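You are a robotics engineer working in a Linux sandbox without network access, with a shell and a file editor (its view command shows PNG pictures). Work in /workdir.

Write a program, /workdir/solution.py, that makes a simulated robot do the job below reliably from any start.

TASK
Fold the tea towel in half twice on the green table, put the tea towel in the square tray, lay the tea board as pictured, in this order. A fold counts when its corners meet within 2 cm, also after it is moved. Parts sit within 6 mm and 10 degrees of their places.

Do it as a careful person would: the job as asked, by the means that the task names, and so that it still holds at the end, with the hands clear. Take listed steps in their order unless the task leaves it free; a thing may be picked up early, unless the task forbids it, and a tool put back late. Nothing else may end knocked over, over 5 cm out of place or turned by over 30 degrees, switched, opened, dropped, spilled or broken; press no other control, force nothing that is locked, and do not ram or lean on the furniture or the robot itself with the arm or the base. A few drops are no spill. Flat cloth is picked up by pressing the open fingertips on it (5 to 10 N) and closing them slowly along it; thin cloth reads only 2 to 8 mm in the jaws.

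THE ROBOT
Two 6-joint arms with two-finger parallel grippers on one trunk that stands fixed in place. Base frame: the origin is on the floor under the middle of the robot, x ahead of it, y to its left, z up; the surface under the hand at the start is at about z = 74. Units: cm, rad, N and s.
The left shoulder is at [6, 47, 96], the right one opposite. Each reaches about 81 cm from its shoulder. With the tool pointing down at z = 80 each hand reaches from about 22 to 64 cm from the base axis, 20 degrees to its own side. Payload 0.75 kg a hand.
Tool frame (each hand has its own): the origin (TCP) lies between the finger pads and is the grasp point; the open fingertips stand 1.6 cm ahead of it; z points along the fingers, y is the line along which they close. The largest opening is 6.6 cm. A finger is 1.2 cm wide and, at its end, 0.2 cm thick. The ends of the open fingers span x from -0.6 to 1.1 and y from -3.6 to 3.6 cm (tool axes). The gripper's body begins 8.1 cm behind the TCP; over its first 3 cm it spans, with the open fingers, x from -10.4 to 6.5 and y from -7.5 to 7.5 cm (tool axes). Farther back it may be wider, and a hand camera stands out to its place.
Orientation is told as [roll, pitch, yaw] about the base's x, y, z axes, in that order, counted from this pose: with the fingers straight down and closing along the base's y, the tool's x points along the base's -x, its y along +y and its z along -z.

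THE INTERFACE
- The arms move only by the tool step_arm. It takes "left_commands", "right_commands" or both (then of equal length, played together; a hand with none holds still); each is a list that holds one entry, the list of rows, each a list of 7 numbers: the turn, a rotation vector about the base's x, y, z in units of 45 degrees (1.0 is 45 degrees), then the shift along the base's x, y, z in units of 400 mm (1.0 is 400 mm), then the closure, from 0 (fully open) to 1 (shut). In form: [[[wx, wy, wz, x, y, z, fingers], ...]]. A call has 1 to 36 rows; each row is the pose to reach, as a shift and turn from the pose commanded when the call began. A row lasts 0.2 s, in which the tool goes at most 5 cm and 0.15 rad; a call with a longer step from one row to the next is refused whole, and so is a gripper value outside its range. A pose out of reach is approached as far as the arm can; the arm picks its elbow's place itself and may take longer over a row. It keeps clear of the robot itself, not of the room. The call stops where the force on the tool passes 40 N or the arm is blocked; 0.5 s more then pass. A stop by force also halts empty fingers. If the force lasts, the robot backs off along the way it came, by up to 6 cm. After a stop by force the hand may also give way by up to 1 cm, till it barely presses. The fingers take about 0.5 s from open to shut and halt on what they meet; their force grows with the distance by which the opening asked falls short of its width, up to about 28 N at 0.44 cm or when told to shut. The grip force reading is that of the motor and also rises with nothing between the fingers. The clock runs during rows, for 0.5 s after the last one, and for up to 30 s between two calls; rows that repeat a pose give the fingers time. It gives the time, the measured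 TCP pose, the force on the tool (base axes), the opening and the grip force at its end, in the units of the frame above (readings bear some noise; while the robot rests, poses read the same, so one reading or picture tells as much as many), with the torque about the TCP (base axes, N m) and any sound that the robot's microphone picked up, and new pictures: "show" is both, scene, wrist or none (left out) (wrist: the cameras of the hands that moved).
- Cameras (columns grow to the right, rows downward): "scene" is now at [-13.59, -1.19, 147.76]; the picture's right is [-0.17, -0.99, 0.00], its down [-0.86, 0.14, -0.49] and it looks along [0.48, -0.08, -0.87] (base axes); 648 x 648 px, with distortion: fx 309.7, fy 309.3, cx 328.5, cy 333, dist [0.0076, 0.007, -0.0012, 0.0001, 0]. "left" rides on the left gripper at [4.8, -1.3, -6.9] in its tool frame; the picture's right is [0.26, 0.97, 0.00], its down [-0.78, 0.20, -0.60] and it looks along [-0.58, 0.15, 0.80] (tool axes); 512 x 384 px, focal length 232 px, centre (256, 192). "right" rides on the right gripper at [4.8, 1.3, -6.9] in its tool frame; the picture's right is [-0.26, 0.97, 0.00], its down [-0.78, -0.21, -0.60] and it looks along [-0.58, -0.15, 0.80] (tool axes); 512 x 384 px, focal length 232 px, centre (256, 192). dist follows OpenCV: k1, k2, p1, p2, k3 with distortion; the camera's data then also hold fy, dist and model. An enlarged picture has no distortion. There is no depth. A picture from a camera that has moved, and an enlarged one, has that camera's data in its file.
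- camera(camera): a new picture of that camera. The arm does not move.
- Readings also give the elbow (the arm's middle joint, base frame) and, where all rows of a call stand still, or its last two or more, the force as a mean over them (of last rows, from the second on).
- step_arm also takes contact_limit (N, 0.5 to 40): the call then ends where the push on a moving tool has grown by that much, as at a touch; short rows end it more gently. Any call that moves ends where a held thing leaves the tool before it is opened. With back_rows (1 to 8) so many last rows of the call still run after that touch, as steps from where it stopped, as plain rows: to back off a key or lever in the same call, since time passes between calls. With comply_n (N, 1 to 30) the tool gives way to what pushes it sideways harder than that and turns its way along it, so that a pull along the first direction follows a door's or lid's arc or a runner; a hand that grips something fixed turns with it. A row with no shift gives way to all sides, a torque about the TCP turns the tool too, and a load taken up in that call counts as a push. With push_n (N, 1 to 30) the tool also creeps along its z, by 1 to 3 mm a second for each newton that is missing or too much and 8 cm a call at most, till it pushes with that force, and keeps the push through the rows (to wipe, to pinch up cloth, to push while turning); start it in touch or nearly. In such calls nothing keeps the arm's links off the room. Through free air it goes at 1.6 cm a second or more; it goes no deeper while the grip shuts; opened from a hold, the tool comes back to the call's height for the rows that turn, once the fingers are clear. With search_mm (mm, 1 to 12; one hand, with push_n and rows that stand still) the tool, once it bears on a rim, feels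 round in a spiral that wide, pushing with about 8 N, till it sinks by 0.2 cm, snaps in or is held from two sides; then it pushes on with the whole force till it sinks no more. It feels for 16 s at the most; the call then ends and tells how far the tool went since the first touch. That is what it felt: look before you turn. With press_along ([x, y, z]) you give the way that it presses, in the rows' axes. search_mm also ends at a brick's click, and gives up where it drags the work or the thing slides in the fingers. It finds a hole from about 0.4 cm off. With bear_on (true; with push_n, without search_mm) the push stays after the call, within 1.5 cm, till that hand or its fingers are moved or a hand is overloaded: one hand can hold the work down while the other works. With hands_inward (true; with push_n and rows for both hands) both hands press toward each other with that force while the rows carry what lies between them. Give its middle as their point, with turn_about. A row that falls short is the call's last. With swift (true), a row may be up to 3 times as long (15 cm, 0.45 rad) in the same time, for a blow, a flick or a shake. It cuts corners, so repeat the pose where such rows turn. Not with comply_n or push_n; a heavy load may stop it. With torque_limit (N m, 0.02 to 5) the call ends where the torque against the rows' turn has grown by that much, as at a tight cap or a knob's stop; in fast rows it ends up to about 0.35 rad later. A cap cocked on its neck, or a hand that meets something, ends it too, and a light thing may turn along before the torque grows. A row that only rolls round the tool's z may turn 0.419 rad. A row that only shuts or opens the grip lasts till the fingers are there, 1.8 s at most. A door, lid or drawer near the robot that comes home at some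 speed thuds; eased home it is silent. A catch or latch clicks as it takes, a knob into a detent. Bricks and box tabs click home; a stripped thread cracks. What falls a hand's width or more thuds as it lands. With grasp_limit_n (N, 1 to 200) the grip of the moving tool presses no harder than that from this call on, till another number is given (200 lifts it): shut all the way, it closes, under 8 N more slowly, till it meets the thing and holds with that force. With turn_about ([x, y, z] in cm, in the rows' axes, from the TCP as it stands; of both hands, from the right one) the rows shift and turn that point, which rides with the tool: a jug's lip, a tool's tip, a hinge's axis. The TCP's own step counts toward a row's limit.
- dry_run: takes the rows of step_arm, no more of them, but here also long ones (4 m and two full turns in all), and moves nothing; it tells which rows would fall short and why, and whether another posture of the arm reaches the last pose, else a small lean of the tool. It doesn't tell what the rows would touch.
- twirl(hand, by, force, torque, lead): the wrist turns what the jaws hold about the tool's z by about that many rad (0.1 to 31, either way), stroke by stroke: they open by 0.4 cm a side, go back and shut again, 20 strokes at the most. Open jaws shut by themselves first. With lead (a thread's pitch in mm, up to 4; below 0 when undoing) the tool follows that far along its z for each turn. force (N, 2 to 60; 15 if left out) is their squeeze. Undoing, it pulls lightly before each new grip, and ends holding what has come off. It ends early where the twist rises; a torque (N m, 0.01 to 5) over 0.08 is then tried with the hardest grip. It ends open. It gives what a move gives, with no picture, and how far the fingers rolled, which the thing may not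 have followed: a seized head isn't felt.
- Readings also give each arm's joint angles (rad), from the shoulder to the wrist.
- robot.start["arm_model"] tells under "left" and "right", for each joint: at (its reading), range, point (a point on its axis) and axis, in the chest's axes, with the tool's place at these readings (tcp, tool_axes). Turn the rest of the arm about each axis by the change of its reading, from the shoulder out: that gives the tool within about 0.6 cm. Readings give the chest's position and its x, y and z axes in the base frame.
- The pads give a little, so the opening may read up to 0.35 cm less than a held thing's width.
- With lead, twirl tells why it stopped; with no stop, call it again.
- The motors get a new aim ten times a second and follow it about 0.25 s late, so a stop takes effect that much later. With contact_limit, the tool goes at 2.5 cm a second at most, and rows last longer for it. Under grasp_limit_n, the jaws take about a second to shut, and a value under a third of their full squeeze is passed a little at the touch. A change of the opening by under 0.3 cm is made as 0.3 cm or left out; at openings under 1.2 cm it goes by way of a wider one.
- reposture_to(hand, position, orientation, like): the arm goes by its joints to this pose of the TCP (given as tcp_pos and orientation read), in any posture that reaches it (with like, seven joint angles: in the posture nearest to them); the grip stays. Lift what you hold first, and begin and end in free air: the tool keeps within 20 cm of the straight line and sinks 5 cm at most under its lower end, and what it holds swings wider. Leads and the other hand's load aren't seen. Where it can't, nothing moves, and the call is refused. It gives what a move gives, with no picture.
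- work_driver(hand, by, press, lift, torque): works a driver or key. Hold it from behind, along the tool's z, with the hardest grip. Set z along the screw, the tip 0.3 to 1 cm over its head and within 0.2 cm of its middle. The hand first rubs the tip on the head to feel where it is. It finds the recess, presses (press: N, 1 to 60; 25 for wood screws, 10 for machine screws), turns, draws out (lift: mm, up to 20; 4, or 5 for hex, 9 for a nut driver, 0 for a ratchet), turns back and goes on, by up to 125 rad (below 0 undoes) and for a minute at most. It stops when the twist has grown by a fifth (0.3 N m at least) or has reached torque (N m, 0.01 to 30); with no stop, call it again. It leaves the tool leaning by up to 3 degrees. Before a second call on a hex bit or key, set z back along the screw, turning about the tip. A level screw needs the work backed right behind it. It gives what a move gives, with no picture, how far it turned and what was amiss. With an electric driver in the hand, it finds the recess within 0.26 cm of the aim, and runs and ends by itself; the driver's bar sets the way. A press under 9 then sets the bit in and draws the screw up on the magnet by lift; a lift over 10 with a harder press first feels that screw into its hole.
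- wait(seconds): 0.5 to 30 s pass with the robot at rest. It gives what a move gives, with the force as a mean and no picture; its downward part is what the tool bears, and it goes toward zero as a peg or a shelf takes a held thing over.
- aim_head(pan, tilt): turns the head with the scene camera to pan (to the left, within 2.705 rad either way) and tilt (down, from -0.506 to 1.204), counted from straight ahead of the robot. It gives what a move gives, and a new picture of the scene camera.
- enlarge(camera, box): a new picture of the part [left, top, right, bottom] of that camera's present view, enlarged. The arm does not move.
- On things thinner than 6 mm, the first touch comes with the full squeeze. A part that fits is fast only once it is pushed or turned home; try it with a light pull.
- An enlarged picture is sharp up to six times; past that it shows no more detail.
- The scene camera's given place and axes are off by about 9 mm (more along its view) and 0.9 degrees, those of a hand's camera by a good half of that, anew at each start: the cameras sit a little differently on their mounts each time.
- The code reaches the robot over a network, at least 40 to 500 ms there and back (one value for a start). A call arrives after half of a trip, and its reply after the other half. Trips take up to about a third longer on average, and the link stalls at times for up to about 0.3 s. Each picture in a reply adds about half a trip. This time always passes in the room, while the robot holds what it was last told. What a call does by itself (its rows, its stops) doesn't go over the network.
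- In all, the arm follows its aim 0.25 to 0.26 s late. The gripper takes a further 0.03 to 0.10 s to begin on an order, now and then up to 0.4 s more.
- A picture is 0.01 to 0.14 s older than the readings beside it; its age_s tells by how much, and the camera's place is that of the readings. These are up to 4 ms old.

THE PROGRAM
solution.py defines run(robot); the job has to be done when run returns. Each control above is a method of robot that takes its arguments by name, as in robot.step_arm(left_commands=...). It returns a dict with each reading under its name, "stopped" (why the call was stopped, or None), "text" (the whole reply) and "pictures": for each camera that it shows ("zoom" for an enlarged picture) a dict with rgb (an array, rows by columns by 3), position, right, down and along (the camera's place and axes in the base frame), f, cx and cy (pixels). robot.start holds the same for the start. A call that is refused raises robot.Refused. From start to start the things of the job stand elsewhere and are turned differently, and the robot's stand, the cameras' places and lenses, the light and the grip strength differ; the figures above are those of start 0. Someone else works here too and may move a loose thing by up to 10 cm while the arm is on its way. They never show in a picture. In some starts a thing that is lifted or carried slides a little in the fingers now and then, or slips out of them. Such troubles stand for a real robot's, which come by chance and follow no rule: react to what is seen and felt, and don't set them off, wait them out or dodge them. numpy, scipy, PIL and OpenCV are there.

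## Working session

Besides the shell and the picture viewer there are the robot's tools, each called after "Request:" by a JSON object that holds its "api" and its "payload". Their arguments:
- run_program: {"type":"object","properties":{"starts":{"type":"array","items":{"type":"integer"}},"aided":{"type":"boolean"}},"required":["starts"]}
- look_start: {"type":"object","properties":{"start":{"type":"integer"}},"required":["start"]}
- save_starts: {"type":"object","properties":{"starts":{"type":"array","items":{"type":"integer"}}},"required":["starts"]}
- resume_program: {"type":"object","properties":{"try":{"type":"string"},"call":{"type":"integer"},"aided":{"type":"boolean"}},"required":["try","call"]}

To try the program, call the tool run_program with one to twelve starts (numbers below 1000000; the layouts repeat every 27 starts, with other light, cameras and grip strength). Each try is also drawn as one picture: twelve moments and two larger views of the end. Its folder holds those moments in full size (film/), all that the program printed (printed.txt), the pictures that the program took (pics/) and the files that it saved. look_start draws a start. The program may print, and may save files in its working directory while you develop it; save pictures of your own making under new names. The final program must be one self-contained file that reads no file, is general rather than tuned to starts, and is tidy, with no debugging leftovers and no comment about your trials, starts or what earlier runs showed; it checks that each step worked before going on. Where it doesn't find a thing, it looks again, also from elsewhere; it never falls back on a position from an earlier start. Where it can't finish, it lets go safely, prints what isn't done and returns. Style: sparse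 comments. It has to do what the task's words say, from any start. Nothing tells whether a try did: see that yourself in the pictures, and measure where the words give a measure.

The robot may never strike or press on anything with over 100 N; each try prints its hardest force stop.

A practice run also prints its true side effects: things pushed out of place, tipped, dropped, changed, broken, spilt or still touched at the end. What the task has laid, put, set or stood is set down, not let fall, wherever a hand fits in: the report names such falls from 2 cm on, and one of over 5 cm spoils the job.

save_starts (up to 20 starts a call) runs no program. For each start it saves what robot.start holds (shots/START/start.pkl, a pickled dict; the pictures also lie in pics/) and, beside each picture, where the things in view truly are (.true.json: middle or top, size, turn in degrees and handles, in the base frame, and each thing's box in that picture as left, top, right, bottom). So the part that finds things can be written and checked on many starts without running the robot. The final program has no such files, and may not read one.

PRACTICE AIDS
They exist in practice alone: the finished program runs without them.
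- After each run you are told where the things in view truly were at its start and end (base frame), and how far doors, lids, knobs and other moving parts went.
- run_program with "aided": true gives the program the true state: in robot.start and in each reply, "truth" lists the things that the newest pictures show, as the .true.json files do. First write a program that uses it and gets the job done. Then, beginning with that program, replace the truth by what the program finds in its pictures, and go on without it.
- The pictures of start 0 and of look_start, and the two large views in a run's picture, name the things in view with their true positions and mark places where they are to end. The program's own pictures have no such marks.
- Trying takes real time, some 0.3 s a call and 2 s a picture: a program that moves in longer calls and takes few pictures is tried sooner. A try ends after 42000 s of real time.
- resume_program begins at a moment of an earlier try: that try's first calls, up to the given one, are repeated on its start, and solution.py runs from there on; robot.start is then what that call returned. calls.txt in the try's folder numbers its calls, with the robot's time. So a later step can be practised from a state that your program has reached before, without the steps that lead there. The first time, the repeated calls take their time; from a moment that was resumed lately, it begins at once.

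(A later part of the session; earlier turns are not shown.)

```bash
cd /workdir && cat src/a_core.py
```

```text
"""Fold the tea towel twice, put it in the tray, then lay the tea board. Units: cm, rad, N."""
from dataclasses import dataclass, replace
from functools import cache, cached_property
from itertools import islice

import cv2
import numpy as np
from scipy import ndimage
from scipy.optimize import least_squares
from scipy.sparse import coo_matrix
from scipy.sparse.csgraph import dijkstra
from scipy.spatial.distance import cdist
from scipy.spatial.transform import Rotation

TABLE = 74.0
HANDS = ("left", "right")
SHOULDER = {"left": np.array([6.0, 47.0, 96.0]), "right": np.array([6.0, -47.0, 96.0])}
UPPER_ARM, FOREARM, HAND_LENGTH = 30.585, 30.0, 20.0
TIP = 1.6
JAW = 6.6
UP = np.array([0.0, 0.0, 1.0])
FINGERS_DOWN = np.diag([-1.0, 1.0, -1.0])
FLANGE = np.array([[0.0, 0.0, 1.0], [0.0, 1.0, 0.0], [-1.0, 0.0, 0.0]])
WORK_AREA = (16.0, -70.0), (90.0, 56.0)
PARK = {"left": np.array([30.0, 45.0, 104.0]), "right": np.array([26.0, -52.0, 104.0])}


class Trouble(Exception):
    """A step did not work out."""


# ---------------------------------------------------------------- geometry

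def norm(v):
    return np.linalg.norm(v, axis=-1)


def unit(v):
    return v / np.maximum(norm(v), 1e-9)[..., None]


def wrap(angle):
    return (angle + np.pi) % (2 * np.pi) - np.pi


def heading(angle):
    return np.stack([np.cos(angle), np.sin(angle)], -1)


def angle_of(v):
    return np.arctan2(v[..., 1], v[..., 0])


def at(xy, z):
    xy = np.asarray(xy, float)[..., :2]
    return np.concatenate([xy, np.broadcast_to(z, xy.shape[:-1])[..., None]], -1)


def turn(vector):
    return cv2.Rodrigues(np.array(vector, float))[0]


def turn_vector(matrix):
    return Rotation.from_matrix(matrix).as_rotvec()


def rx(a):
    return turn([a, 0, 0])


def ry(a):
    return turn([0, a, 0])


def rz(a):
    return turn([0, 0, a])


def tool(yaw, lean=0.0, toward=0.0):
    """Tool axes: turned by yaw about the vertical, then the fingers leant toward a heading."""
    return turn([lean * np.sin(toward), -lean * np.cos(toward), 0]) @ rz(yaw) @ FINGERS_DOWN


def bearing(hand, point):
    return angle_of(np.asarray(point)[:2] - SHOULDER[hand][:2])


def lean_and_yaw(hand, position, axes):
    """Split tool axes into a lean vector and a yaw on the branch that the wrist can roll to."""
    side = np.cross(-UP, axes[:, 2])
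    lean = unit(side) * np.arctan2(norm(side), -axes[2, 2])
    yaw = angle_of((turn(-lean) @ axes @ FINGERS_DOWN)[:, 0])
    waist = bearing(hand, position - HAND_LENGTH * axes[:, 2])
    return np.append(lean[:2], waist + wrap(yaw - waist))


def forward(hand, q):
    waist = rz(q[0])
    forearm = waist @ ry(q[1] + q[2] - np.pi / 2)
    wrist = SHOULDER[hand] + UPPER_ARM * (waist @ ry(q[1]))[:, 2] + FOREARM * forearm[:, 0]
    axes = forearm @ rx(q[3]) @ ry(q[4]) @ rx(q[5]) @ FLANGE
    return wrist + HAND_LENGTH * axes[:, 2], axes


def inverse(hand, position, axes):
    wrist = position - HAND_LENGTH * axes[:, 2] - SHOULDER[hand]
    waist = angle_of(wrist)
    cosine = (wrist @ wrist - UPPER_ARM ** 2 - FOREARM ** 2) / (2 * UPPER_ARM * FOREARM)
    elbow = np.arccos(np.clip(cosine, -1, 1))
    shoulder = (np.arctan2(norm(wrist[:2]), wrist[2])
                - np.arctan2(FOREARM * np.sin(elbow), UPPER_ARM + FOREARM * np.cos(elbow)))
    m = (rz(waist) @ ry(shoulder + elbow - np.pi / 2)).T @ axes @ FLANGE.T
    return np.array([waist, shoulder, elbow, np.arctan2(m[1, 0], -m[2, 0]),
                     np.arccos(np.clip(m[0, 0], -1, 1)), np.arctan2(m[0, 1], m[0, 2])])


# An arm's errors: six encoder offsets, turn and shift of its camera, shift and tilt of its base, the shoulder's sag.
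ARM_SPREAD = np.r_[0.012, 0.008, 0.008, 0.04, 0.03, 0.05, [0.007] * 3, [0.4] * 3, 0.45, 0.25, 0.12, 0.003, 0.003, 0.001]
ARM_USUAL = np.r_[np.zeros(17), 0.0015]


def joint_errors(q, errors):
    moment = np.sin(q[1]) + 0.7 * np.sin(q[1] + q[2]) + 0.2 * np.sin(q[1] + q[2] + q[4])
    return errors[:6] + [0, errors[17] * moment, 0, 0, 0, 0]


def true_pose(hand, position, axes, errors):
    q = inverse(hand, position, axes)
    position, axes = forward(hand, q + joint_errors(q, errors))
    tilt = turn([errors[15], errors[16], 0])
    return SHOULDER[hand] + errors[12:15] + tilt @ (position - SHOULDER[hand]), tilt @ axes


def nominal_pose(hand, position, axes, errors):
    tilt = turn([errors[15], errors[16], 0]).T
    q = inverse(hand, SHOULDER[hand] + tilt @ (position - SHOULDER[hand] - errors[12:15]), tilt @ axes)
    return forward(hand, q - joint_errors(q, errors))


def friction(q):
    """How far each joint trails its aim while it slides."""
    return np.array([0.0027, 0.0128 + 0.0116 * abs(np.sin(q[1])), 0.008, 0.0015, 0.004, 0.0026])


def sag(q):
    return np.array([0.0, 0.03 * np.sin(q[1]), 0.0, 0.0, 0.0, 0.0])


def within_limits(aims):
    """Split the steps of all hands where one is too long for a row."""
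    split = {hand: rows[:1] for hand, rows in aims.items()}
    for k in range(len(next(iter(aims.values()))) - 1):
        steps = {hand: (rows[k + 1][0] - rows[k][0], turn_vector(rows[k + 1][1] @ rows[k][1].T))
                 for hand, rows in aims.items()}
        count = 1 + int(max(max(norm(shift) / 4.9, norm(spin) / 0.147) for shift, spin in steps.values()))
        for hand, (shift, spin) in steps.items():
            position, axes, _ = aims[hand][k]
            split[hand] += [(position + part * shift, turn(part * spin) @ axes, aims[hand][k + 1][2])
                            for part in np.arange(1, count + 1) / count]
    return split


def strain(hand, position, axes):
    """How near a pose is to the arm's limits: 0 is easy, above 1 is out of reach."""
    q = inverse(hand, position, axes)
    stretch = norm(position - HAND_LENGTH * axes[:, 2] - SHOULDER[hand])
    return max(0.0, (stretch - 55) / 4.3, (21 - stretch) / 4, (q[1] - 1.25) / 0.14, (abs(q[3]) - 1.0) / 0.6,
               (q[4] - 1.8) / 0.27, (0.45 - q[4]) / 0.25, (abs(q[5]) - 2.2) / 0.6)


def lean_to_reach(hand, point, stretch=58.0):
    """The least outward lean that brings the TCP to a point."""
    toward = bearing(hand, point)
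    for lean in np.arange(0, 1.3, 0.02):
        if norm(point - HAND_LENGTH * tool(0, lean, toward)[:, 2] - SHOULDER[hand]) < stretch:
            break
    return lean


def reaching(hand, point, yaw):
    return tool(yaw, lean_to_reach(hand, point), bearing(hand, point))


# ---------------------------------------------------------------- pictures

class View:
    """A picture with its pinhole camera; axes holds right, down and along as columns."""

    def __init__(self, rgb, f, centre, position, axes, green=None):
        self.rgb, self.f, self.centre = rgb, f, np.asarray(centre, float)
        self.position, self.axes, self.green = position, axes, green

    @classmethod
    def of(cls, picture):
        u, _, v = np.linalg.svd(np.stack([picture[k] for k in ("right", "down", "along")], 1))
        return cls(picture["rgb"], picture["f"], [picture["cx"] - 0.5, picture["cy"] - 0.5],
                   np.array(picture["position"], float), u @ v)

    def placed(self, position, axes, green=None):
        return View(self.rgb, self.f, self.centre, position, axes, green)

    def table_colour(self):
        colours = Grid(*WORK_AREA, 0.5).rectify(self, self.rgb, TABLE).reshape(-1, 3).astype(np.float32)
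        red, green, blue = colours.T
        return np.median(colours[(2 * green > 1.06 * (red + blue)) & (green > 0.95 * red) & (green > 40)], 0) + 2

    @cached_property
    def levels(self):
        """Log colours, with the green table at zero."""
        return np.log((cv2.GaussianBlur(self.rgb.astype(np.float32), (0, 0), 1.0) + 2) / self.green)

    @cached_property
    def tones(self):
        light = self.levels[..., 1]
        red, blue = self.levels[..., 0] - light, self.levels[..., 2] - light
        grey = (red > 0.06) & (red < 0.3) & (blue > -0.08) & (blue < 0.3)
        clay = (red > 0.4) & (red + blue > 0.33)
        cloth = (red + blue > 0.12) & (red < 0.26) & (blue > 0.0)
        masks = {"green": np.hypot(red, blue) < 0.085, "clay": clay, "dark clay": clay & (light < -1.45),
                 "wood": (blue < -0.25) & (np.abs(red + blue) < 0.2), "white": grey & (light > -0.45),
                 "steel": grey | ((light < -1.2) & (red < 0.4) & (blue > -0.1)), "cloth": cloth,
                 "blue": cloth & (blue > 0.125), "navy": cloth & (blue > 0.33), "lit": light > -0.4,
                 "seen": self.rgb.max(-1) > 0}
        return {name: mask.astype(np.float32) for name, mask in masks.items()}

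    def project(self, points):
        local = (points - self.position) @ self.axes
        return self.centre + self.f * local[..., :2] / np.maximum(local[..., 2:], 0.1)

    def ray(self, pixels):
        return at((np.asarray(pixels) - self.centre) / self.f, 1.0) @ self.axes.T

    def on_plane(self, pixels, z):
        rays = self.ray(pixels)
        return self.position + rays * ((z - self.position[2]) / np.minimum(rays[..., 2:], -1e-3))

    def pixels_per_cm(self, points):
        return self.f / np.maximum((points - self.position) @ self.axes[:, 2], 0.1)

    def inside(self, pixels, margin=1):
        return np.all((pixels >= margin) & (pixels < np.array(self.rgb.shape[1::-1]) - 1 - margin), -1)


def sample(image, pixels):
    pixels = np.asarray(pixels, np.float32)
    return cv2.remap(image, pixels[..., 0], pixels[..., 1], cv2.INTER_LINEAR)


def disc(radius):
    size = 2 * int(round(radius)) + 1
    return cv2.getStructuringElement(cv2.MORPH_ELLIPSE, (size, size))


def grown(mask, radius):
    return cv2.dilate(np.uint8(mask), disc(radius)) > 0


def shrunk(mask, radius):
    return cv2.erode(np.uint8(mask), disc(radius)) > 0


class Grid:
    """A patch of a level plane as an array: rows along x, columns along y."""

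    def __init__(self, low, high, step):
        self.low, self.step = np.asarray(low, float), step
        axes = [np.arange(a, b, step) for a, b in zip(low, high)]
        self.xy = np.stack(np.meshgrid(*axes, indexing="ij"), -1)
        self.shape = self.xy.shape[:2]

    def rectify(self, view, image, z):
        return sample(image, view.project(at(self.xy, z)))

    def read(self, image, xy):
        index = (np.asarray(xy)[..., :2] - self.low) / self.step
        flat = ndimage.map_coordinates(image, index.reshape(-1, 2).T, order=1)
        return flat.reshape(index.shape[:-1])

    def index(self, xy):
        index = np.round((np.asarray(xy)[..., :2] - self.low) / self.step).astype(int)
        return tuple(np.moveaxis(np.clip(index, 0, np.array(self.shape) - 1), -1, 0))

    def distance_to(self, mask):
        return cv2.distanceTransform(np.uint8(~mask), cv2.DIST_L2, cv2.DIST_MASK_PRECISE).clip(0, 1e3) * self.step

    def outline(self, mask):
        return self.low + self.step * cv2.convexHull(np.argwhere(mask).astype(np.int32))[:, 0]

    def peak(self, image):
        return self.xy[np.unravel_index(np.argmax(image), self.shape)]

    def ring_mean(self, image, inner, outer):
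        n = int(outer / self.step) + 1
        radius = np.hypot(*np.mgrid[-n:n + 1, -n:n + 1]) * self.step
        kernel = ((radius >= inner) & (radius <= outer)).astype(np.float32)
        return cv2.filter2D(image.astype(np.float32), -1, kernel / kernel.sum(), borderType=cv2.BORDER_CONSTANT)


# ---------------------------------------------------------------- the robot

class Rig:
    """The robot in true coordinates: readings and commands pass through the calibration."""

    def __init__(self, robot):
        self.robot, self.reading = robot, robot.start
        self.errors = {hand: ARM_USUAL for hand in HANDS}
        self.head_errors = np.zeros(6)
        self.closure = {hand: 0.0 for hand in HANDS}
        self.aim = {hand: self.joints(hand) - sag(self.joints(hand)) for hand in HANDS}
        self.lens = {name: View.of(picture) for name, picture in robot.start["pictures"].items()}
        self.green = {name: view.table_colour() for name, view in self.lens.items()}
        self.mount = {}
        for hand in HANDS:
            position, axes = self.read_pose(hand)
            self.mount[hand] = (axes.T @ (self.lens[hand].position - position), axes.T @ self.lens[hand].axes)

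    def read_pose(self, hand):
        axes = Rotation.from_euler("xyz", self.reading[hand + "_orientation"]).as_matrix() @ FINGERS_DOWN
        return np.array(self.reading[hand + "_tcp_pos"]), axes

    def pose(self, hand):
        return true_pose(hand, *self.read_pose(hand), self.errors[hand])

    def position(self, hand):
        return self.pose(hand)[0]

    def axes(self, hand):
        return self.pose(hand)[1]

    def opening(self, hand):
        return self.reading[hand + "_opening"]

    def true_camera(self, camera, view, errors=None):
        """Where a camera really is, given the place that came with its picture."""
        if camera == "scene":
            errors = self.head_errors if errors is None else errors
            return view.position + errors[3:], turn(errors[:3]) @ view.axes
        errors = self.errors[camera] if errors is None else errors
        offset, turned = self.mount[camera]
        axes = view.axes @ turned.T
        position, axes = true_pose(camera, view.position - axes @ offset, axes, errors)
        return position + axes @ (offset + errors[9:12]), axes @ turned @ turn(errors[6:9])

    def calibrated(self, camera, view):
        return view.placed(*self.true_camera(camera, view), self.green[camera])

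    def camera_now(self, camera):
        lens = self.lens[camera]
        if camera != "scene":
            position, axes = self.read_pose(camera)
            lens = lens.placed(position + axes @ self.mount[camera][0], axes @ self.mount[camera][1])
        return self.calibrated(camera, lens)

    def aim_head(self, pan, tilt):
        self.reading = self.robot.aim_head(pan=pan, tilt=tilt)
        self.lens["scene"] = View.of(self.reading["pictures"]["scene"])

    def raw_look(self, camera, points, margin=0.0):
        """A picture enlarged on some points, with a margin in cm round them."""
        lens = self.camera_now(camera)
        size = np.array(lens.rgb.shape[1::-1])
        points = np.reshape(points, (-1, 3))
        pixels, pad = lens.project(points), margin * lens.pixels_per_cm(points)[:, None]
        low, high = (pixels - pad).min(0), (pixels + pad).max(0)
        box = size * np.clip(np.max((high - low) / size), 1 / 6, 1)
        if box[0] > 0.9 * size[0] and camera != "scene":
            return View.of(self.robot.camera(camera=camera)["pictures"][camera])
        corner = np.clip((low + high - box) / 2, 0, size - box)
        reply = self.robot.enlarge(camera=camera, box=[int(v) for v in (*corner, *(corner + box))])
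        return View.of(reply["pictures"]["zoom"])

    def look(self, camera, points, margin=0.0):
        return self.calibrated(camera, self.raw_look(camera, points, margin))

    def raw_panorama(self):
        """The whole work area as one sharp picture of the scene camera."""
        tiles = [self.raw_look("scene", at([[21, y + 19], [21, y - 19], [96, y]], TABLE), 2) for y in (-44, -6, 32)]
        f = max(tile.f for tile in tiles)
        lows = [-tile.centre * f / tile.f for tile in tiles]
        highs = [low + np.array(tile.rgb.shape[1::-1]) * f / tile.f for low, tile in zip(lows, tiles)]
        origin = np.min(lows, 0)
        size = tuple((np.max(highs, 0) - origin).astype(int).tolist())
        canvas = np.zeros((size[1], size[0], 3), np.uint8)
        for tile, low in zip(tiles, lows):
            affine = np.c_[np.eye(2) * f / tile.f, low - origin]
            covered = cv2.warpAffine(np.full(tile.rgb.shape[:2], 255, np.uint8), affine, size) == 255
            canvas[covered] = cv2.warpAffine(tile.rgb, affine, size)[covered]
        return View(canvas, f, -origin, tiles[0].position, tiles[0].axes)

    def joints(self, hand):
        return inverse(hand, *self.read_pose(hand))

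    def play(self, tracks, **options):
        """Run rows of true (position, axes, closure) for one or both hands; tells why it stopped."""
        before = {hand: self.joints(hand) for hand in tracks}
        aims, ends = {}, {}
        for hand, rows in tracks.items():
            q = before[hand]
            slack = np.clip(q - sag(q) - self.aim[hand], -friction(q), friction(q))
            aims[hand] = [(*forward(hand, q - slack - sag(q)), self.closure[hand])]
            for position, axes, closure in rows:
                last, q = q, inverse(hand, *nominal_pose(hand, position, axes, self.errors[hand]))
                slack = np.clip(slack - 8 * wrap(q - last), -friction(q), friction(q))
                aims[hand].append((*forward(hand, q - slack - sag(q)), closure))
            ends[hand] = q, slack
        stopped = self.send(within_limits(aims), options)
        for hand in tracks:
            q, (end, slack) = self.joints(hand), ends[hand]
            slid = (np.abs(q - before[hand]) > 0.004) & (np.abs(slack) >= friction(end)) | ("push_n" in options)
            self.aim[hand] = q - sag(q) - np.clip(slack + ~slid * (q - end), -friction(q), friction(q))
        return stopped

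    def send(self, aims, options):
        for first in range(0, len(next(iter(aims.values()))) - 1, 36):
            commands = {}
            for hand, rows in aims.items():
                (position, axes, _), *rows = rows[first:first + 37]
                commands[hand + "_commands"] = [[
                    [*(turn_vector(a @ axes.T) / (np.pi / 4)).tolist(), *((p - position) / 40).tolist(),
                     float(np.clip(closure, 0, 1))] for p, a, closure in rows]]
                self.closure[hand] = rows[-1][2]
            self.reading = self.robot.step_arm(**commands, **options)
            if self.reading["stopped"]:
                return self.reading["stopped"]
        return None

    def move(self, goals, speed=4.2, spin=0.125, rows=1, **options):
        """Go through waypoints (position, axes, opening) in straight lines; None keeps a value."""
        state = {}
        for hand in goals:
            position, axes = self.pose(hand)
            state[hand] = np.r_[position, lean_and_yaw(hand, position, axes), self.closure[hand]]
        tracks = {hand: [] for hand in goals}
        for waypoints in zip(*goals.values()):
            ends = {}
            for hand, (position, axes, opening) in zip(goals, waypoints):
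                end = ends[hand] = state[hand].copy()
                if position is not None:
                    end[:3] = position
                if axes is not None:
                    end[3:6] = lean_and_yaw(hand, end[:3], axes)
                if opening is not None:
                    end[6] = 1 - opening / JAW
            count = int(np.ceil(max(rows, *(max(norm((ends[h] - state[h])[:3]) / speed,
                                                norm((ends[h] - state[h])[3:6]) / spin) for h in goals))))
            for hand in goals:
                for s in np.linspace(state[hand], ends[hand], count + 1)[1:]:
                    tracks[hand].append((s[:3], turn([s[3], s[4], 0]) @ tool(s[5]), s[6]))
            state = ends
        return self.play(tracks, **options)

    def go(self, hand, position=None, axes=None, opening=None, **options):
        return self.move({hand: [(position, axes, opening)]}, **options)

    def park(self, hands=HANDS):
        goals = {}
        for hand in hands:
            position = self.position(hand)
            raised = at(position, max(position[2], 92))
            goals[hand] = [(raised, None, None), (PARK[hand], tool(bearing(hand, PARK[hand])), JAW)]
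        self.move(goals)
```

```bash
cd /workdir && cat src/g_cloth.py src/d_scene.py; cat exp/dev.py exp/t3.py exp/e13.py exp/e18.py
```

```text
# ---------------------------------------------------------------- seeing the towel

TOWEL = 28.5
CHECK = 3.45
PACE = 0.25


def printed(u, v):
    """How dark the checks are at places on the towel, counted from its white corner."""
    first, second = (np.clip(0.5 + (0.775 - np.abs((w + 0.45) % CHECK - CHECK / 2)) / 0.2, 0, 1) for w in (u, v))
    return first + second + 1.2 * first * second


def standardised(samples):
    return unit(samples - samples.mean(-1, keepdims=True))


def patch(along, across, step=0.2):
    return Grid((along[0], across[0]), (along[1] + 0.01, across[1] + 0.01), step).xy.reshape(-1, 2)


def left_of(direction):
    return np.stack([-direction[..., 1], direction[..., 0]], -1)


def crossing(first, second):
    """Where two lines meet, each given as a point and a normal."""
    return np.linalg.solve([first[1], second[1]], [first[0] @ first[1], second[0] @ second[1]])


class Cloth:
    """The towel seen from above: its outline, counter-clockwise, and where that is hem and corner."""

    def __init__(self, view, centre, floor, others, ground):
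        self.grid = grid = Grid(centre[:2] - 30, centre[:2] + 30, 0.1)
        red, light, blue = np.moveaxis(grid.rectify(view, view.levels, floor + 0.1), -1, 0)
        self.ink = blue - red - light
        self.mask = towel_patch(view, grid, others, ground[MAP.index(grid.xy)], floor + 0.1)
        if not self.mask.any():
            raise Trouble("the towel is not in sight")
        contours = cv2.findContours(np.uint8(self.mask.T), cv2.RETR_EXTERNAL, cv2.CHAIN_APPROX_NONE)[0]
        points = grid.low + grid.step * max(contours, key=len)[::-1, 0]
        points = ndimage.gaussian_filter1d(points, 1.5, axis=0, mode="wrap")
        way = np.cumsum(norm(points - np.roll(points, 1, 0)))
        self.outline = np.stack([np.interp(np.arange(way[0], way[-1], PACE), way, v) for v in points.T], 1)
        self.tangents = unit(ndimage.gaussian_filter1d(self.outline, 1 / PACE, axis=0, order=1, mode="wrap"))
        self.middle = grid.xy[self.mask].mean(0)

    def likeness(self, origins, directions, points, patterns):
        """How well patches laid at origins along directions match each pattern, at best over small turns and shifts."""
        best = -1.0
        for angle in (-0.14, -0.07, 0.0, 0.07, 0.14):
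            along = heading(angle_of(directions) + angle)[:, None]
            for shift in (-0.15, 0.0, 0.15):
                xy = origins[:, None] + points[:, :1] * along + (points[:, 1:] + shift) * left_of(along)
                seen = sample(self.ink, (xy - self.grid.low)[..., ::-1] / self.grid.step)
                best = np.maximum(best, standardised(seen) @ standardised(patterns).T)
        return best

    @cached_property
    def hems(self):
        """For each point of the outline, its likeness to the towel's white hem and to its blue one."""
        points = patch((-1.9, 1.9), (0.15, 2.95))
        u, v = points.T
        patterns = [printed(u + phase, depth) for depth in (v, TOWEL - v) for phase in np.arange(16) * CHECK / 16]
        return self.likeness(self.outline, self.tangents, points, np.array(patterns)).reshape(-1, 2, 16).max(-1)

    @cached_property
    def tips(self):
        """The outline's sharp points as (index, turn of the outline there, likeness to a corner of the towel)."""
        arm = int(2.2 / PACE)
        onward, back = (unit(np.roll(self.outline, -k, 0) - self.outline) for k in (arm, -arm))
        bend = wrap(angle_of(onward) - angle_of(-back))
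        index = np.flatnonzero((bend > 0.7) & (bend == ndimage.maximum_filter1d(bend, 2 * arm + 1, mode="wrap")))
        points = patch((0.15, 3.0), (0.15, 3.0))
        u, v = points.T
        patterns = np.array([printed(a, b) for a in (u, TOWEL - u) for b in (v, TOWEL - v)])
        along = heading(angle_of(onward + back)[index] - np.pi / 4)
        match = np.max([self.likeness(self.outline[index] + shift * along, along, points, patterns)
                        for shift in (-0.3, -0.15, 0.0)], (0, 2))
        return list(zip(index, bend[index], match))

    def pairs(self):
        """Pairs of outline points to lift the towel by, the best first: (worth, first, second, known to be taut).

        Points on a hem are better than points on a fold, and best if they lie on the same hem.
        """
        count, likeness, kind = len(self.outline), self.hems.max(1), self.hems.argmax(1)
        corners, tips = (np.array([index for index, _, match in self.tips if match > least], int) for least in (0.9, 0.72))
        cramped = 4 - np.min(cdist(self.outline, self.outline[tips]), 1, initial=4)
        first, second = np.mgrid[:count:2, :count:2].reshape(2, -1)
        chord, steps = self.outline[second] - self.outline[first], (second - first) % count
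        length, hem = norm(chord), np.clip((likeness - 0.72) / 0.18, 0, 1)
        askew = sum(np.abs(wrap(angle_of(self.tangents[index]) - angle_of(chord))) for index in (first, second))
        hemmed = np.cumsum(np.tile(likeness > 0.85, 2)) * PACE
        hemmed = hemmed[first + steps] - hemmed[first]
        same = ((kind[first] == kind[second]) & (steps * PACE < 27)
                & np.all((corners - first[:, None]) % count > steps[:, None], 1))
        straight = np.clip(1.2 - askew, 0, 1)
        alone = 5 * hem - 1.2 * cramped
        worth = (0.5 * np.minimum(length, 41 - length) + alone[first] + alone[second]
                 + same * hem[first] * hem[second] * (3 + straight * (5 + 0.3 * np.minimum(hemmed, 20))))
        worth[(length < 9) | (length > 26) | (2 * steps > count)] = -np.inf
        taut = same & (straight == 1) & (hemmed > length - 2)
        while worth.max(initial=-np.inf) > -np.inf:
            best = np.argmax(worth)
            yield worth[best], first[best], second[best], taut[best]
            worth[np.abs(first - first[best]) + np.abs(second - second[best]) < 2.5 / PACE] = -np.inf

    def side(self, outward, low=-0.35, high=0.35):
        """A line along part of the side that faces a direction, as a point and its outward normal."""
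        ahead, aside = self.outline @ outward, self.outline @ left_of(outward)
        share = (aside - aside.min()) / np.ptp(aside) - 0.5
        facing = (share > low) & (share < high) & (self.tangents @ left_of(outward) > 0.7)
        points = self.outline[facing & (ahead > np.max(ahead[facing], initial=-np.inf) - 3)]
        if len(points) < 6:
            raise Trouble("the towel has no straight side")
        dx, dy, x, y = cv2.fitLine(np.float32(points), cv2.DIST_L1, 0, 0.01, 0.01)[:, 0].astype(float)
        normal = np.array([dy, -dx])
        return np.array([x, y]), normal * np.sign(normal @ outward)

    @cached_property
    def corners(self):
        """Where the four sides meet: near left, near right, far right, far left."""
        yaw = wrap(4 * enclosing_box(self.outline)[0][2]) / 4
        sides = [self.side(heading(yaw + quarter * np.pi / 2)) for quarter in (1, 2, 3, 0)]
        return np.array([crossing(sides[k], sides[(k + 1) % 4]) for k in range(4)])

    def flaws(self, width, length):
        """How far the sides differ from a rectangle's, how far the outline strays, and the worst lack at a corner."""
        corners = self.corners
        sides = np.roll(corners, -1, 0) - corners
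        inside = np.min([(self.outline - corner) @ left_of(unit(side)) for corner, side in zip(corners, sides)], 0)
        lack = [norm(self.outline - corner).min() for corner in corners]
        return norm(sides) - [width, length, width, length], np.abs(inside).max(), max(lack)

    def stripe_edge(self, point, along, inward):
        """The border between two stripes nearest to a point of the hem."""
        shifts = np.arange(-0.7, 0.71, 0.05)
        xy = point + shifts[:, None, None] * along + np.arange(0.6, 4, 0.1)[:, None] * inward
        ahead, behind = (self.grid.read(self.ink, xy + way * along).mean(1) for way in (0.15, -0.15))
        return point + shifts[np.argmax(np.abs(ahead - behind))] * along

    def middle_line(self):
        """The middles of the left and the right side, and the direction from the one to the other."""
        near_left, near_right, far_right, far_left = self.corners
        across = unit(near_right + far_right - near_left - far_left)
        middles = []
        for near, far, inward in ((near_left, far_left, across), (near_right, far_right, -across)):
            middle = self.stripe_edge((near + far) / 2, unit(far - near), inward)
            rim = self.outline[np.argmin(norm(self.outline - middle))]
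            middles.append(middle + ((rim - middle) @ inward) * inward)
        return middles, across


# ---------------------------------------------------------------- what stands where

TRAY_SIZE = np.array([21.5, 21.5])
TRAY_FLOOR, TRAY_RIM, BOARD_RIM = TABLE + 0.5, TABLE + 3.0, TABLE + 2.2
SQUARE = np.array([[1.0, 1.0], [-1.0, 1.0], [-1.0, -1.0], [1.0, -1.0]]) / 2
FOLDING_SIZE = np.array([36.0, 33.0])
MAP = Grid(*WORK_AREA, 0.4)


def within(place, size, xy):
    return np.all(np.abs((xy[..., :2] - place[:2]) @ rz(place[2])[:2, :2]) <= size / 2, -1)


def enclosing_box(points):
    """Place (x, y, yaw) and size of the least rectangle round some points, with its shorter side first."""
    centre, size, degrees = cv2.minAreaRect(np.float32(points))
    return np.append(centre, np.radians(degrees + 90 * (size[0] > size[1]))), np.sort(size)


def wooden_box(view, size):
    grid = Grid(*WORK_AREA, 0.15)
    wood = grown(shrunk(grid.rectify(view, view.tones["wood"], TABLE + 1.3) > 0.5, 1), 1)
    labels, _ = ndimage.label(grown(wood, 3))
    for label in np.flatnonzero(np.bincount(labels[wood]) * grid.step ** 2 > 100):
        place, sides = enclosing_box(grid.outline(wood & (labels == label)))
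        if np.all((sides > size - 1.5) & (sides < size + 3.5)):
            return place
    return None


def towel_patch(view, grid, others, ground, z):
    """The cells that the towel covers: its checks, and the white between them."""
    cloth, blue, navy, lit = (ground & (grid.rectify(view, view.tones[tone] * ~others, z) > 0.5)
                              for tone in ("cloth", "blue", "navy", "lit"))
    checked = np.min([grid.ring_mean(mask, 0, 4.5) for mask in (navy, blue & ~navy & lit, cloth & ~blue)], 0)
    if checked.max() < 0.07:
        return np.zeros(grid.shape, bool)
    speck = 0.25 / grid.step
    near = grid.distance_to(grown(shrunk(blue, speck), speck)) < 2.2
    labels, _ = ndimage.label(near & shrunk(grown(cloth, speck), speck))
    totals = np.bincount(labels[checked > checked.max() / 2])
    return ndimage.binary_fill_holes(labels == 1 + np.argmax(totals[1:]))


class Scene:
    """The board, the tray, the tea things, the towel and whatever else is in the way, as last seen."""

    def __init__(self, rig, board, view):
        self.rig, self.board, self.tray = rig, board, None
        self.board_box = wooden_box(view, BOARD_SIZE)
        self.loose, self.laid = [], []
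        self.study(view)

    def survey(self):
        self.rig.park()
        self.study(self.rig.calibrated("scene", self.rig.raw_panorama()))

    def study(self, view):
        self.view = view
        self.follow_board(wooden_box(view, BOARD_SIZE))
        tray = wooden_box(view, TRAY_SIZE)
        self.tray = self.tray if tray is None else tray
        if self.tray is None:
            raise Trouble("the tray is not in sight")
        self.loose = []
        known = self.spot(view, *WORK_AREA)
        self.ground = self.table_top(view)
        self.towel = towel_patch(view, MAP, known, self.ground, TABLE + 0.3)
        for place, size, top in ((self.board, BOARD_SIZE, BOARD_RIM), (self.tray, TRAY_SIZE, TRAY_RIM)):
            box = on_board(place, SQUARE * (size + 0.6))
            known |= fill_hull(np.zeros(known.shape, np.uint8), view.project(np.r_[at(box, TABLE), at(box, top)])) > 0
        self.map_clutter(view, known)

    def follow_board(self, box):
        if box is None or self.board_box is None:
            return
        turned = wrap(2 * (box[2] - self.board_box[2])) / 2
        if norm(box[:2] - self.board_box[:2]) > 0.4 or abs(turned) > 0.03:
            motion = np.append(box[:2], turned)
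            for thing in self.laid:
                thing.foot = on_board(motion, thing.foot - at(self.board_box, 0.0))
                thing.yaw += turned
            self.board = np.append(on_board(motion, self.board[:2] - self.board_box[:2]), self.board[2] + turned)
            self.board_box = box

    def missing(self, kind):
        return kind.count - sum(thing.kind is kind for thing in self.loose + self.laid)

    def pixels_of_things(self, view):
        pixels = np.zeros(view.rgb.shape[:2], bool)
        for thing in self.laid + self.loose:
            pixels |= silhouette(view, thing) > 0
        return pixels

    def spot(self, view, low, high):
        """Add the things that a view shows and that are not known yet; gives the pixels of all known ones."""
        known = self.pixels_of_things(view)
        found = [thing for kind in KINDS if self.missing(kind) for thing in find(view, kind, low, high, TABLE)]
        for thing in found:
            thing.proof -= 0.15 * (thing.kind is LID)
        for thing in sorted(found, key=lambda thing: -thing.proof):
            pixels = silhouette(view, thing) > 0
            if thing.proof > 0.6 and self.missing(thing.kind) and known[pixels].mean() < 0.5:
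                rim = thing.kind.rims[0][1]
                raised = at(view.on_plane(view.project(thing.foot + rim * UP), DECK + rim), DECK)
                if within(self.board, BOARD_SIZE, raised):
                    thing.foot = raised
                self.loose.append(thing)
                known |= pixels
        return grown(known, 3)

    def table_top(self, view):
        green = shrunk(MAP.rectify(view, view.tones["green"] * view.tones["lit"], TABLE) > 0.5, 2)
        labels, _ = ndimage.label(green)
        green &= np.bincount(labels[green], minlength=labels.max() + 1)[labels] > 300
        top = np.argwhere(grown(green, 2) | within(self.board, BOARD_SIZE, MAP.xy))[:, ::-1]
        return fill_hull(np.zeros(MAP.shape, np.uint8), top) > 0

    def map_clutter(self, view, known):
        """The heights of unknown things, as far as their silhouettes allow."""
        strange = np.float32(grown(shrunk((view.tones["green"] == 0) & ~known, 2), 2))
        column = shrunk(self.ground, 3) & (MAP.rectify(view, view.tones["seen"], TABLE) > 0.5)
        rise = np.zeros(MAP.shape)
        for height in np.arange(0.3, 16):
            column &= MAP.rectify(view, 1 - strange, TABLE + height) < 0.5
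            rise += column
        self.clutter = TABLE + np.where(grown(self.towel, 2), 0, np.where(rise > 15, 30, np.minimum(rise, 8)))

    def floor(self, xy):
        if within(self.board, BOARD_SIZE, xy):
            return DECK
        return TRAY_FLOOR if within(self.tray, TRAY_SIZE, xy) else TABLE

    def heights(self, without=(), towel=4.0):
        heights = np.maximum(self.clutter, TABLE + self.towel * np.minimum(0.5 + MAP.distance_to(~self.towel), towel))
        for place, size, rim, floor in ((self.board, BOARD_SIZE, BOARD_RIM, DECK),
                                        (self.tray, TRAY_SIZE, TRAY_RIM, TRAY_FLOOR)):
            level = np.where(within(place, size - 1.8, MAP.xy), floor, rim)
            heights = np.maximum(heights, level * within(place, size, MAP.xy))
        for thing in self.loose + self.laid:
            if thing not in without:
                heights = np.maximum(heights, np.maximum(body_heights(thing), limb_heights(thing)))
        return heights

    def folding_place(self):
        """The middle of the patch of table that suits both hands best and needs the least clearing."""
        window = tuple(int(side / MAP.step) | 1 for side in FOLDING_SIZE[::-1])
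        blocked = (self.heights(self.loose, towel=0) > TABLE) | ~self.ground
        cost = 300 * (1 - cv2.blur(np.float32(~blocked), window, borderType=cv2.BORDER_CONSTANT))
        cost += 0.2 * np.abs(MAP.xy[..., 0] - 44) + 0.1 * np.abs(MAP.xy[..., 1])
        for thing in self.loose:
            cost += 0.5 * within(at(thing.foot, 0.0), FOLDING_SIZE + 2 * thing.kind.span, MAP.xy)
        return MAP.peak(-cv2.GaussianBlur(cost, (0, 0), 1.5))


def body_heights(thing):
    radii, heights = np.array(thing.kind.outline[::-1]).T
    widest = np.argmax(radii) + 1
    distance = norm(MAP.xy - thing.foot[:2])
    return (thing.foot[2] + np.interp(distance, radii[:widest], heights[:widest])) * (distance < radii.max())


def limb_heights(thing):
    limbs = thing.kind is POT and within(np.append(thing.foot[:2], thing.yaw), np.array([13.0, 1.2]), MAP.xy)
    return (thing.foot[2] + 5.3) * limbs * np.ones(MAP.shape)


import pickle, time, sys
np.set_printoptions(linewidth=200,suppress=True,precision=2)
_log=open('log.txt','w'); _t0=time.time()
def log(*a): print(*a,file=_log,flush=True)
class Spy:
    def __init__(s,robot): s._r=robot; s.start=robot.start; s.Refused=robot.Refused; s.n=0; s.truth={}; s.t=0; s._note(robot.start)
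    def _note(s,r):
        s.t=r.get('time_s',s.t)
        if r.get('truth'):
            s.things=r['truth']; s.truth.update({t['name']:t for t in r['truth']})
    def __getattr__(s,k):
        f=getattr(s._r,k)
        def g(**kw):
            r=f(**kw); s.n+=1; s._note(r)
            if r.get('stopped'): log('   [call',s.n,'stopped]',r['stopped'][:90])
            return r
        return g
def say(rig,h,tag=''):
    l=rig.reading; p,R=rig.pose(h)
    log(f'#{rig.robot.n} t={rig.robot.t} rt={time.time()-_t0:.0f}',tag,h,p,lean_and_yaw(h,p,R),'F',l[h+'_ft_force'],'open',l[h+'_opening'],l[h+'_grip_force'])
_adj=adjust
def adjust(rig,s,b):
    b,m=_adj(rig,s,b); log('adjust',b,[c[0][0] for c in s],m); return b,m
def dump_cal(rig,board,**kw):
    pickle.dump(dict(errors=rig.errors,head=rig.head_errors,board=board,mount=rig.mount,lens=rig.lens['scene'].__dict__,**kw),open('calib.pkl','wb'))
import functools, traceback
def trace(cls,*names):
    for name in names:
        def wrapit(f,name=name):
            @functools.wraps(f)
            def g(self,*a,**k):
                def sh(x):
                    if isinstance(x,Thing): return f'{x.kind.name}{x.foot}y{x.yaw:.2f}p{x.proof:.2f}'
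                    if isinstance(x,Kind): return x.name
                    if isinstance(x,Cloth): return ''
                    if isinstance(x,Plan): return f'<{x.hand} c{x.cost:.1f} l{np.degrees(x.lean):.0f} {np.degrees(x.taking):.0f}>{np.degrees(x.setting):.0f}>'
                    if isinstance(x,np.ndarray): return str(x) if x.size<9 else '.'
                    if isinstance(x,(tuple,list)): return '('+','.join(map(sh,x))+')'
                    if callable(x): return 'f'
                    if isinstance(x,float): return f'{x:.2f}'
                    return str(x)[:60]
                rb=self.rig.robot; pre=' '.join(map(sh,a)); n0=rb.n
                r=f(self,*a,**k)
                log(f'#{n0}-{rb.n} t={rb.t} rt={time.time()-_t0:.0f} {name} {pre} -> {sh(r)}')
                return r
            return g
        setattr(cls,name,wrapit(getattr(cls,name)))
def begin(robot):
    robot=Spy(robot); rig=Rig(robot); rig.park(); rig.aim_head(-0.08,0.87); pano=rig.raw_panorama(); board=calibrate(rig,pano)
    scene=Scene(rig,board,rig.calibrated('scene',pano)); dump_cal(rig,board,pano=pano.__dict__)
    log('scene',board,scene.tray,[(t.kind.name,t.foot[:2],round(t.proof,2)) for t in scene.loose])
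    b=robot.truth.get('bamboo tea board'); robot.gauge=np.array(b['centre'][:2])-board[:2] if b else np.zeros(2); log('gauge',robot.gauge)
    return robot,rig,scene
KN={'cup stand':'cup stand','cup':'celadon cup','pot':'small clay pot','infuser':'steel infuser','lid':'clay lid'}
def true_of(rig,scene,kind,foot):
    T=[t for t in getattr(rig.robot,'things',[]) if t['name']==KN[kind.name]]
    if not T: return None
    t=min(T,key=lambda t:norm(np.array(t['centre'][:2])-foot[:2]))
    return np.r_[np.array(t['centre'][:2])-rig.robot.gauge,t['foot_top_z'][0]],t.get('tilt')
def watch_porter():
    trace(Porter,'approach','take','carry','lay','set_aside','search')
    for name in ('observe','in_hand'):
        def w(f,name=name):
            def g(self,hand,a,*b):
                r=f(self,hand,a,*b); kind=a if b else a.kind; exp=b[0] if b else a.foot; got=r if b else (r.foot if r else None)
                t=true_of(self.rig,self.scene,kind,exp)
                log(f'   #{self.rig.robot.n} {name} {kind.name} exp',exp,'seen-exp',None if got is None else got-exp,'true-exp',t and t[0]-exp,'tilt',t and t[1],'' if b or not r else f'proof {r.proof:.2f} yaw {r.yaw:.2f}','open',self.rig.opening(hand))
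                return r
            return g
        setattr(Porter,name,w(getattr(Porter,name)))
    def wg(f):
        def g(self,hand,position=None,axes=None,opening=None,**k):
            r=f(self,hand,position,axes,opening,**k)
            if position is not None: log('      go',position,'err',self.position(hand)-position)
            return r
        return g
    Rig.go=wg(Rig.go)
def final_report(rig,scene):
    rig.park(); rig.look('scene',at(scene.board,TABLE),22); T=rig.robot.things
    b=[t for t in T if 'tea board' in t['name']][0]; B=np.array([*b['centre'][:2],np.radians(b['yaw'])])
    for t in T:
        if t['name'] in KN.values():
            p=(np.array(t['centre'][:2])-B[:2])@rz(B[2])[:2,:2]; R=np.vstack([POT_RING,STAND_RINGS]); d=(p-R)[np.argmin(norm(p-R))]
            log('FINAL',t['name'],d,'off %.2f'%norm(d),t['foot_top_z'],'tilt',t['tilt'],'yaw',t['yaw']-b['yaw'] if 'pot' in t['name'] else '')
def save_state(rig,scene,name='state',**kw):
    d=dict(rig={k:v for k,v in rig.__dict__.items() if k not in('robot','reading','lens')},lens={k:dict(rgb=v.rgb,f=v.f,centre=v.centre,position=v.position,axes=v.axes) for k,v in rig.lens.items()},
      scene={k:v for k,v in scene.__dict__.items() if k not in('rig','view','loose','laid')},loose=[(KINDS.index(t.kind),t.foot,t.yaw,t.proof) for t in scene.loose],laid=[(KINDS.index(t.kind),t.foot,t.yaw,t.proof) for t in scene.laid],gauge=rig.robot.gauge,n=rig.robot.n,**kw)
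    rig.reading=rig.robot.wait(seconds=0.5); d['n']=rig.robot.n
    pickle.dump(d,open(name+'.pkl','wb')); log('STATE',name,'call',rig.robot.n,'t',rig.robot.t)
def load_state(robot,path):
    d=pickle.load(open(path,'rb')); robot=Spy(robot); robot.n=d['n']; robot.gauge=d['gauge']
    rig=Rig.__new__(Rig); rig.__dict__.update(d['rig']); rig.robot=robot; rig.reading=robot.start; rig.lens={k:View(**v) for k,v in d['lens'].items()}
    scene=Scene.__new__(Scene); scene.__dict__.update(d['scene']); scene.rig=rig
    scene.loose,scene.laid=[[Thing(KINDS[k],f,y,p) for k,f,y,p in d[n]] for n in('loose','laid')]
    return robot,rig,scene
def towel_truth(rig):
    t=rig.robot.truth['tea towel']; return np.array(t['own_corners'])-at(rig.robot.gauge,0.)
def snap(rig,c,tag='',margin=21,z=TABLE,cam='scene'):
    v=rig.look(cam,at(c,z),margin); t=rig.robot.truth.get('tea towel',{})
    cv2.imwrite(f's{rig.robot.n:03d}_{tag}.png',v.rgb[...,::-1]); pickle.dump(dict(f=v.f,centre=v.centre,position=v.position,axes=v.axes,green=v.green,corners=towel_truth(rig)),open(f's{rig.robot.n:03d}_{tag}.pkl','wb'))
    log(f'#{rig.robot.n} t={rig.robot.t} rt={time.time()-_t0:.0f} SNAP {tag}',np.round(towel_truth(rig),1).tolist(),'open',t.get('lies_open'),'top',t.get('top_z'),'jaws',[rig.opening(h) for h in HANDS]); return v
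def fingers(rig,h):
    p,a=rig.pose(h); o=rig.opening(h)/2
    return np.round([p+a@(PAD+[0,s*o,0])-[0,0,TABLE] for s in (1,-1)],2).tolist()
def watch_folder(detail=False):
    trace(Folder,'spread_by_one','stretch','trail','put_down','fold_once','fold_again','to_tray','lies_flat')
    def wrapm(name,after,before=None):
        f=getattr(Folder,name)
        def g(self,*a,**k):
            if before: before(self,*a)
            r=f(self,*a,**k); after(self,r,*a); return r
        setattr(Folder,name,g)
    def after_pinch(self,r,grips,*a):
        log(f'#{self.rig.robot.n} t={self.rig.robot.t} pinch',r,[(h,g.xy,round(np.degrees(g.yaw)),round(np.degrees(g.pitch)),'tip-aim',self.tips(h)-at(g.xy,TABLE),self.rig.opening(h)) for h,g in grips.items()])
    wrapm('pinch',after_pinch)
    def after_plan(self,r,cloth): log('   plan',round(float(next(cloth.pairs())[0]),1),r and r[1:])
    wrapm('plan_spreading',after_plan)
    if detail:
        def mid(self): 
            hs=[h for h in HANDS if self.tips(h)[2]<TABLE+25] or HANDS; return np.mean([self.tips(h) for h in hs],0)
        def sn(self,tag): m=mid(self); snap(self.rig,m[:2],tag,13,max(TABLE,m[2]-6))
        def after_follow(self,r,steps):
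            log('      follow',r,[(h,self.tips(h)-[0,0,TABLE],'err',self.rig.position(h)-p[0]) for h,p in steps[-1].items()])
            if len(steps)>1: sn(self,'f')
        wrapm('follow',after_follow)
        wrapm('press',lambda self,r,grips,*a:log('      pressed',[(h,self.tips(h)-at(g.xy,TABLE)) for h,g in grips.items()]))
    def look(self,points,margin=3.0,floor=TABLE):
        rig=self.rig; view=rig.look("scene",at(points,floor),margin); t=rig.robot.truth.get('tea towel',{})
        n=f's{rig.robot.n:03d}'; cv2.imwrite(n+'.png',view.rgb[...,::-1]); tr=towel_truth(rig) if t else None
        pickle.dump(dict(f=view.f,centre=view.centre,position=view.position,axes=view.axes,green=view.green,corners=tr,floor=floor,ground=np.packbits(self.scene.ground),middle=(np.min(points,0)+np.max(points,0))/2,others=np.packbits(grown(self.scene.pixels_of_things(view),3))),open(n+'.pkl','wb'))
        log(f'#{rig.robot.n} t={rig.robot.t} rt={time.time()-_t0:.0f} SNAP',None if tr is None else np.round(tr-[0,0,TABLE],1).tolist(),'top',t.get('top_z'))
        return Cloth(view,(np.min(points,0)+np.max(points,0))/2,floor,grown(self.scene.pixels_of_things(view),3),self.scene.ground)
    Folder.look=look
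def flaws(cl,w,l):
    try: log('   flaws',cl.flaws(w,l),'corners',cl.corners.tolist() and np.round(cl.corners,1).tolist())
    except Trouble as e: log('   flaws',e)
def mism(rig):
    c=towel_truth(rig); return np.round(np.sort(cdist(c,c)[np.triu_indices(4,1)]),1).tolist()
def resume(robot,path,detail=True):
    d=pickle.load(open(path,'rb')); robot,rig,scene=load_state(robot,path); watch_folder(detail)
    F=Folder.__new__(Folder); F.rig,F.scene,F.porter=rig,scene,Porter(rig,scene); F.place=d['place']; F.home=F.place-2.3*AHEAD; F.room=Room(scene.heights(towel=0))
    return robot,rig,scene,F
def run(robot):
    robot,rig,scene=begin(robot); watch_folder(); trace(Porter,'set_aside')
    F=Folder(rig,scene,Porter(rig,scene)); log('zone',F.place)
    prep=F.prepare; k=[0]
    def prepare():
        cl=prep(); k[0]+=1; save_state(rig,scene,f'st{k[0]}',place=F.place); flaws(cl,TOWEL,TOWEL)
        if k[0]>5 and not F.lies_flat(cl,2.0): raise Trouble('enough')
        return cl
    F.prepare=prepare
    try:
        cl=F.spread(); print('flat after',k[0]-1)
        if F.fold_once(cl):
            k[0]=-10; cl=F.prepare(); flaws(cl,TOWEL/2,TOWEL); print('fold1',mism(rig))
            if F.fold_again(cl):
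                cl=F.prepare(); flaws(cl,TOWEL/2,TOWEL/2); print('fold2',mism(rig))
                F.to_tray(cl); snap(rig,scene.tray[:2],'tray',14); print('tray',mism(rig))
    except Trouble as e: print('trouble',e)
    except Exception: log(traceback.format_exc()); print('crash')
SRC='/workdir/runs/032_start14/h1.pkl'
def run(robot):
    f0=Folder.follow
    robot,rig,scene,F=resume(robot,SRC,False)
    def follow(steps,**k):
        if len(steps[0])==2 and len(steps)>=3:
            for part in [steps]:
                r=f0(F,part,**k); t=F.tips('left'); log('  tips',t-[0,0,TABLE]); snap(rig,t[:2],'w',5,t[2]-1,'left')
            return r
        if len(steps)>10:
            for part in (steps,):
                r=f0(F,part,**k); t=F.tips('left'); log('  tips',t-[0,0,TABLE]); snap(rig,t[:2],'d',15)
            return r
        return f0(F,steps,**k)
    F.follow=follow
    p0=F.pinch
    def pinch(g,*a,**k):
        r=p0(g,*a,**k)
        if 'left' in g: snap(rig,F.tips('left')[:2],'shut',5,TABLE,'left')
        return r
    F.pinch=pinch
    def fix(inward,floor):
        c=towel_truth(rig)[:,:2]; a=c@inward; step=a[3]-a[:3].min(); log('step',step)
        if step>1.0:
            e=c[3]-step*inward-2.0*left_of(inward); F.coax(e,inward,step,floor); snap(rig,e+3*inward,'fixed',10); print('fixed',mism(rig))
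    p1=F.press
    def press(g,*a):
        r=p1(g,*a)
        if 'left' in g: log('  landed',F.tips('left')-at(g['left'].xy,g['left'].floor)); snap(rig,F.tips('left')[:2],'land',5,TABLE,'left')
        return r
    F.press=press
    try:
        cl=F.look(MAP.outline(scene.towel)); F.fold_again(cl); cl=F.look(F.place+SQUARE*24); print(mism(rig)); flaws(cl,14.2,14.2)
        fix(AHEAD,TABLE); cl=F.look(F.place+SQUARE*24)
        save_state(rig,scene,'h2',place=F.place)
        F.to_tray(cl); snap(rig,scene.tray[:2],'tray',14); print('tray',mism(rig)); fix(heading(1.35),TRAY_FLOOR)
    except Exception: log(traceback.format_exc()); print('crash')
```

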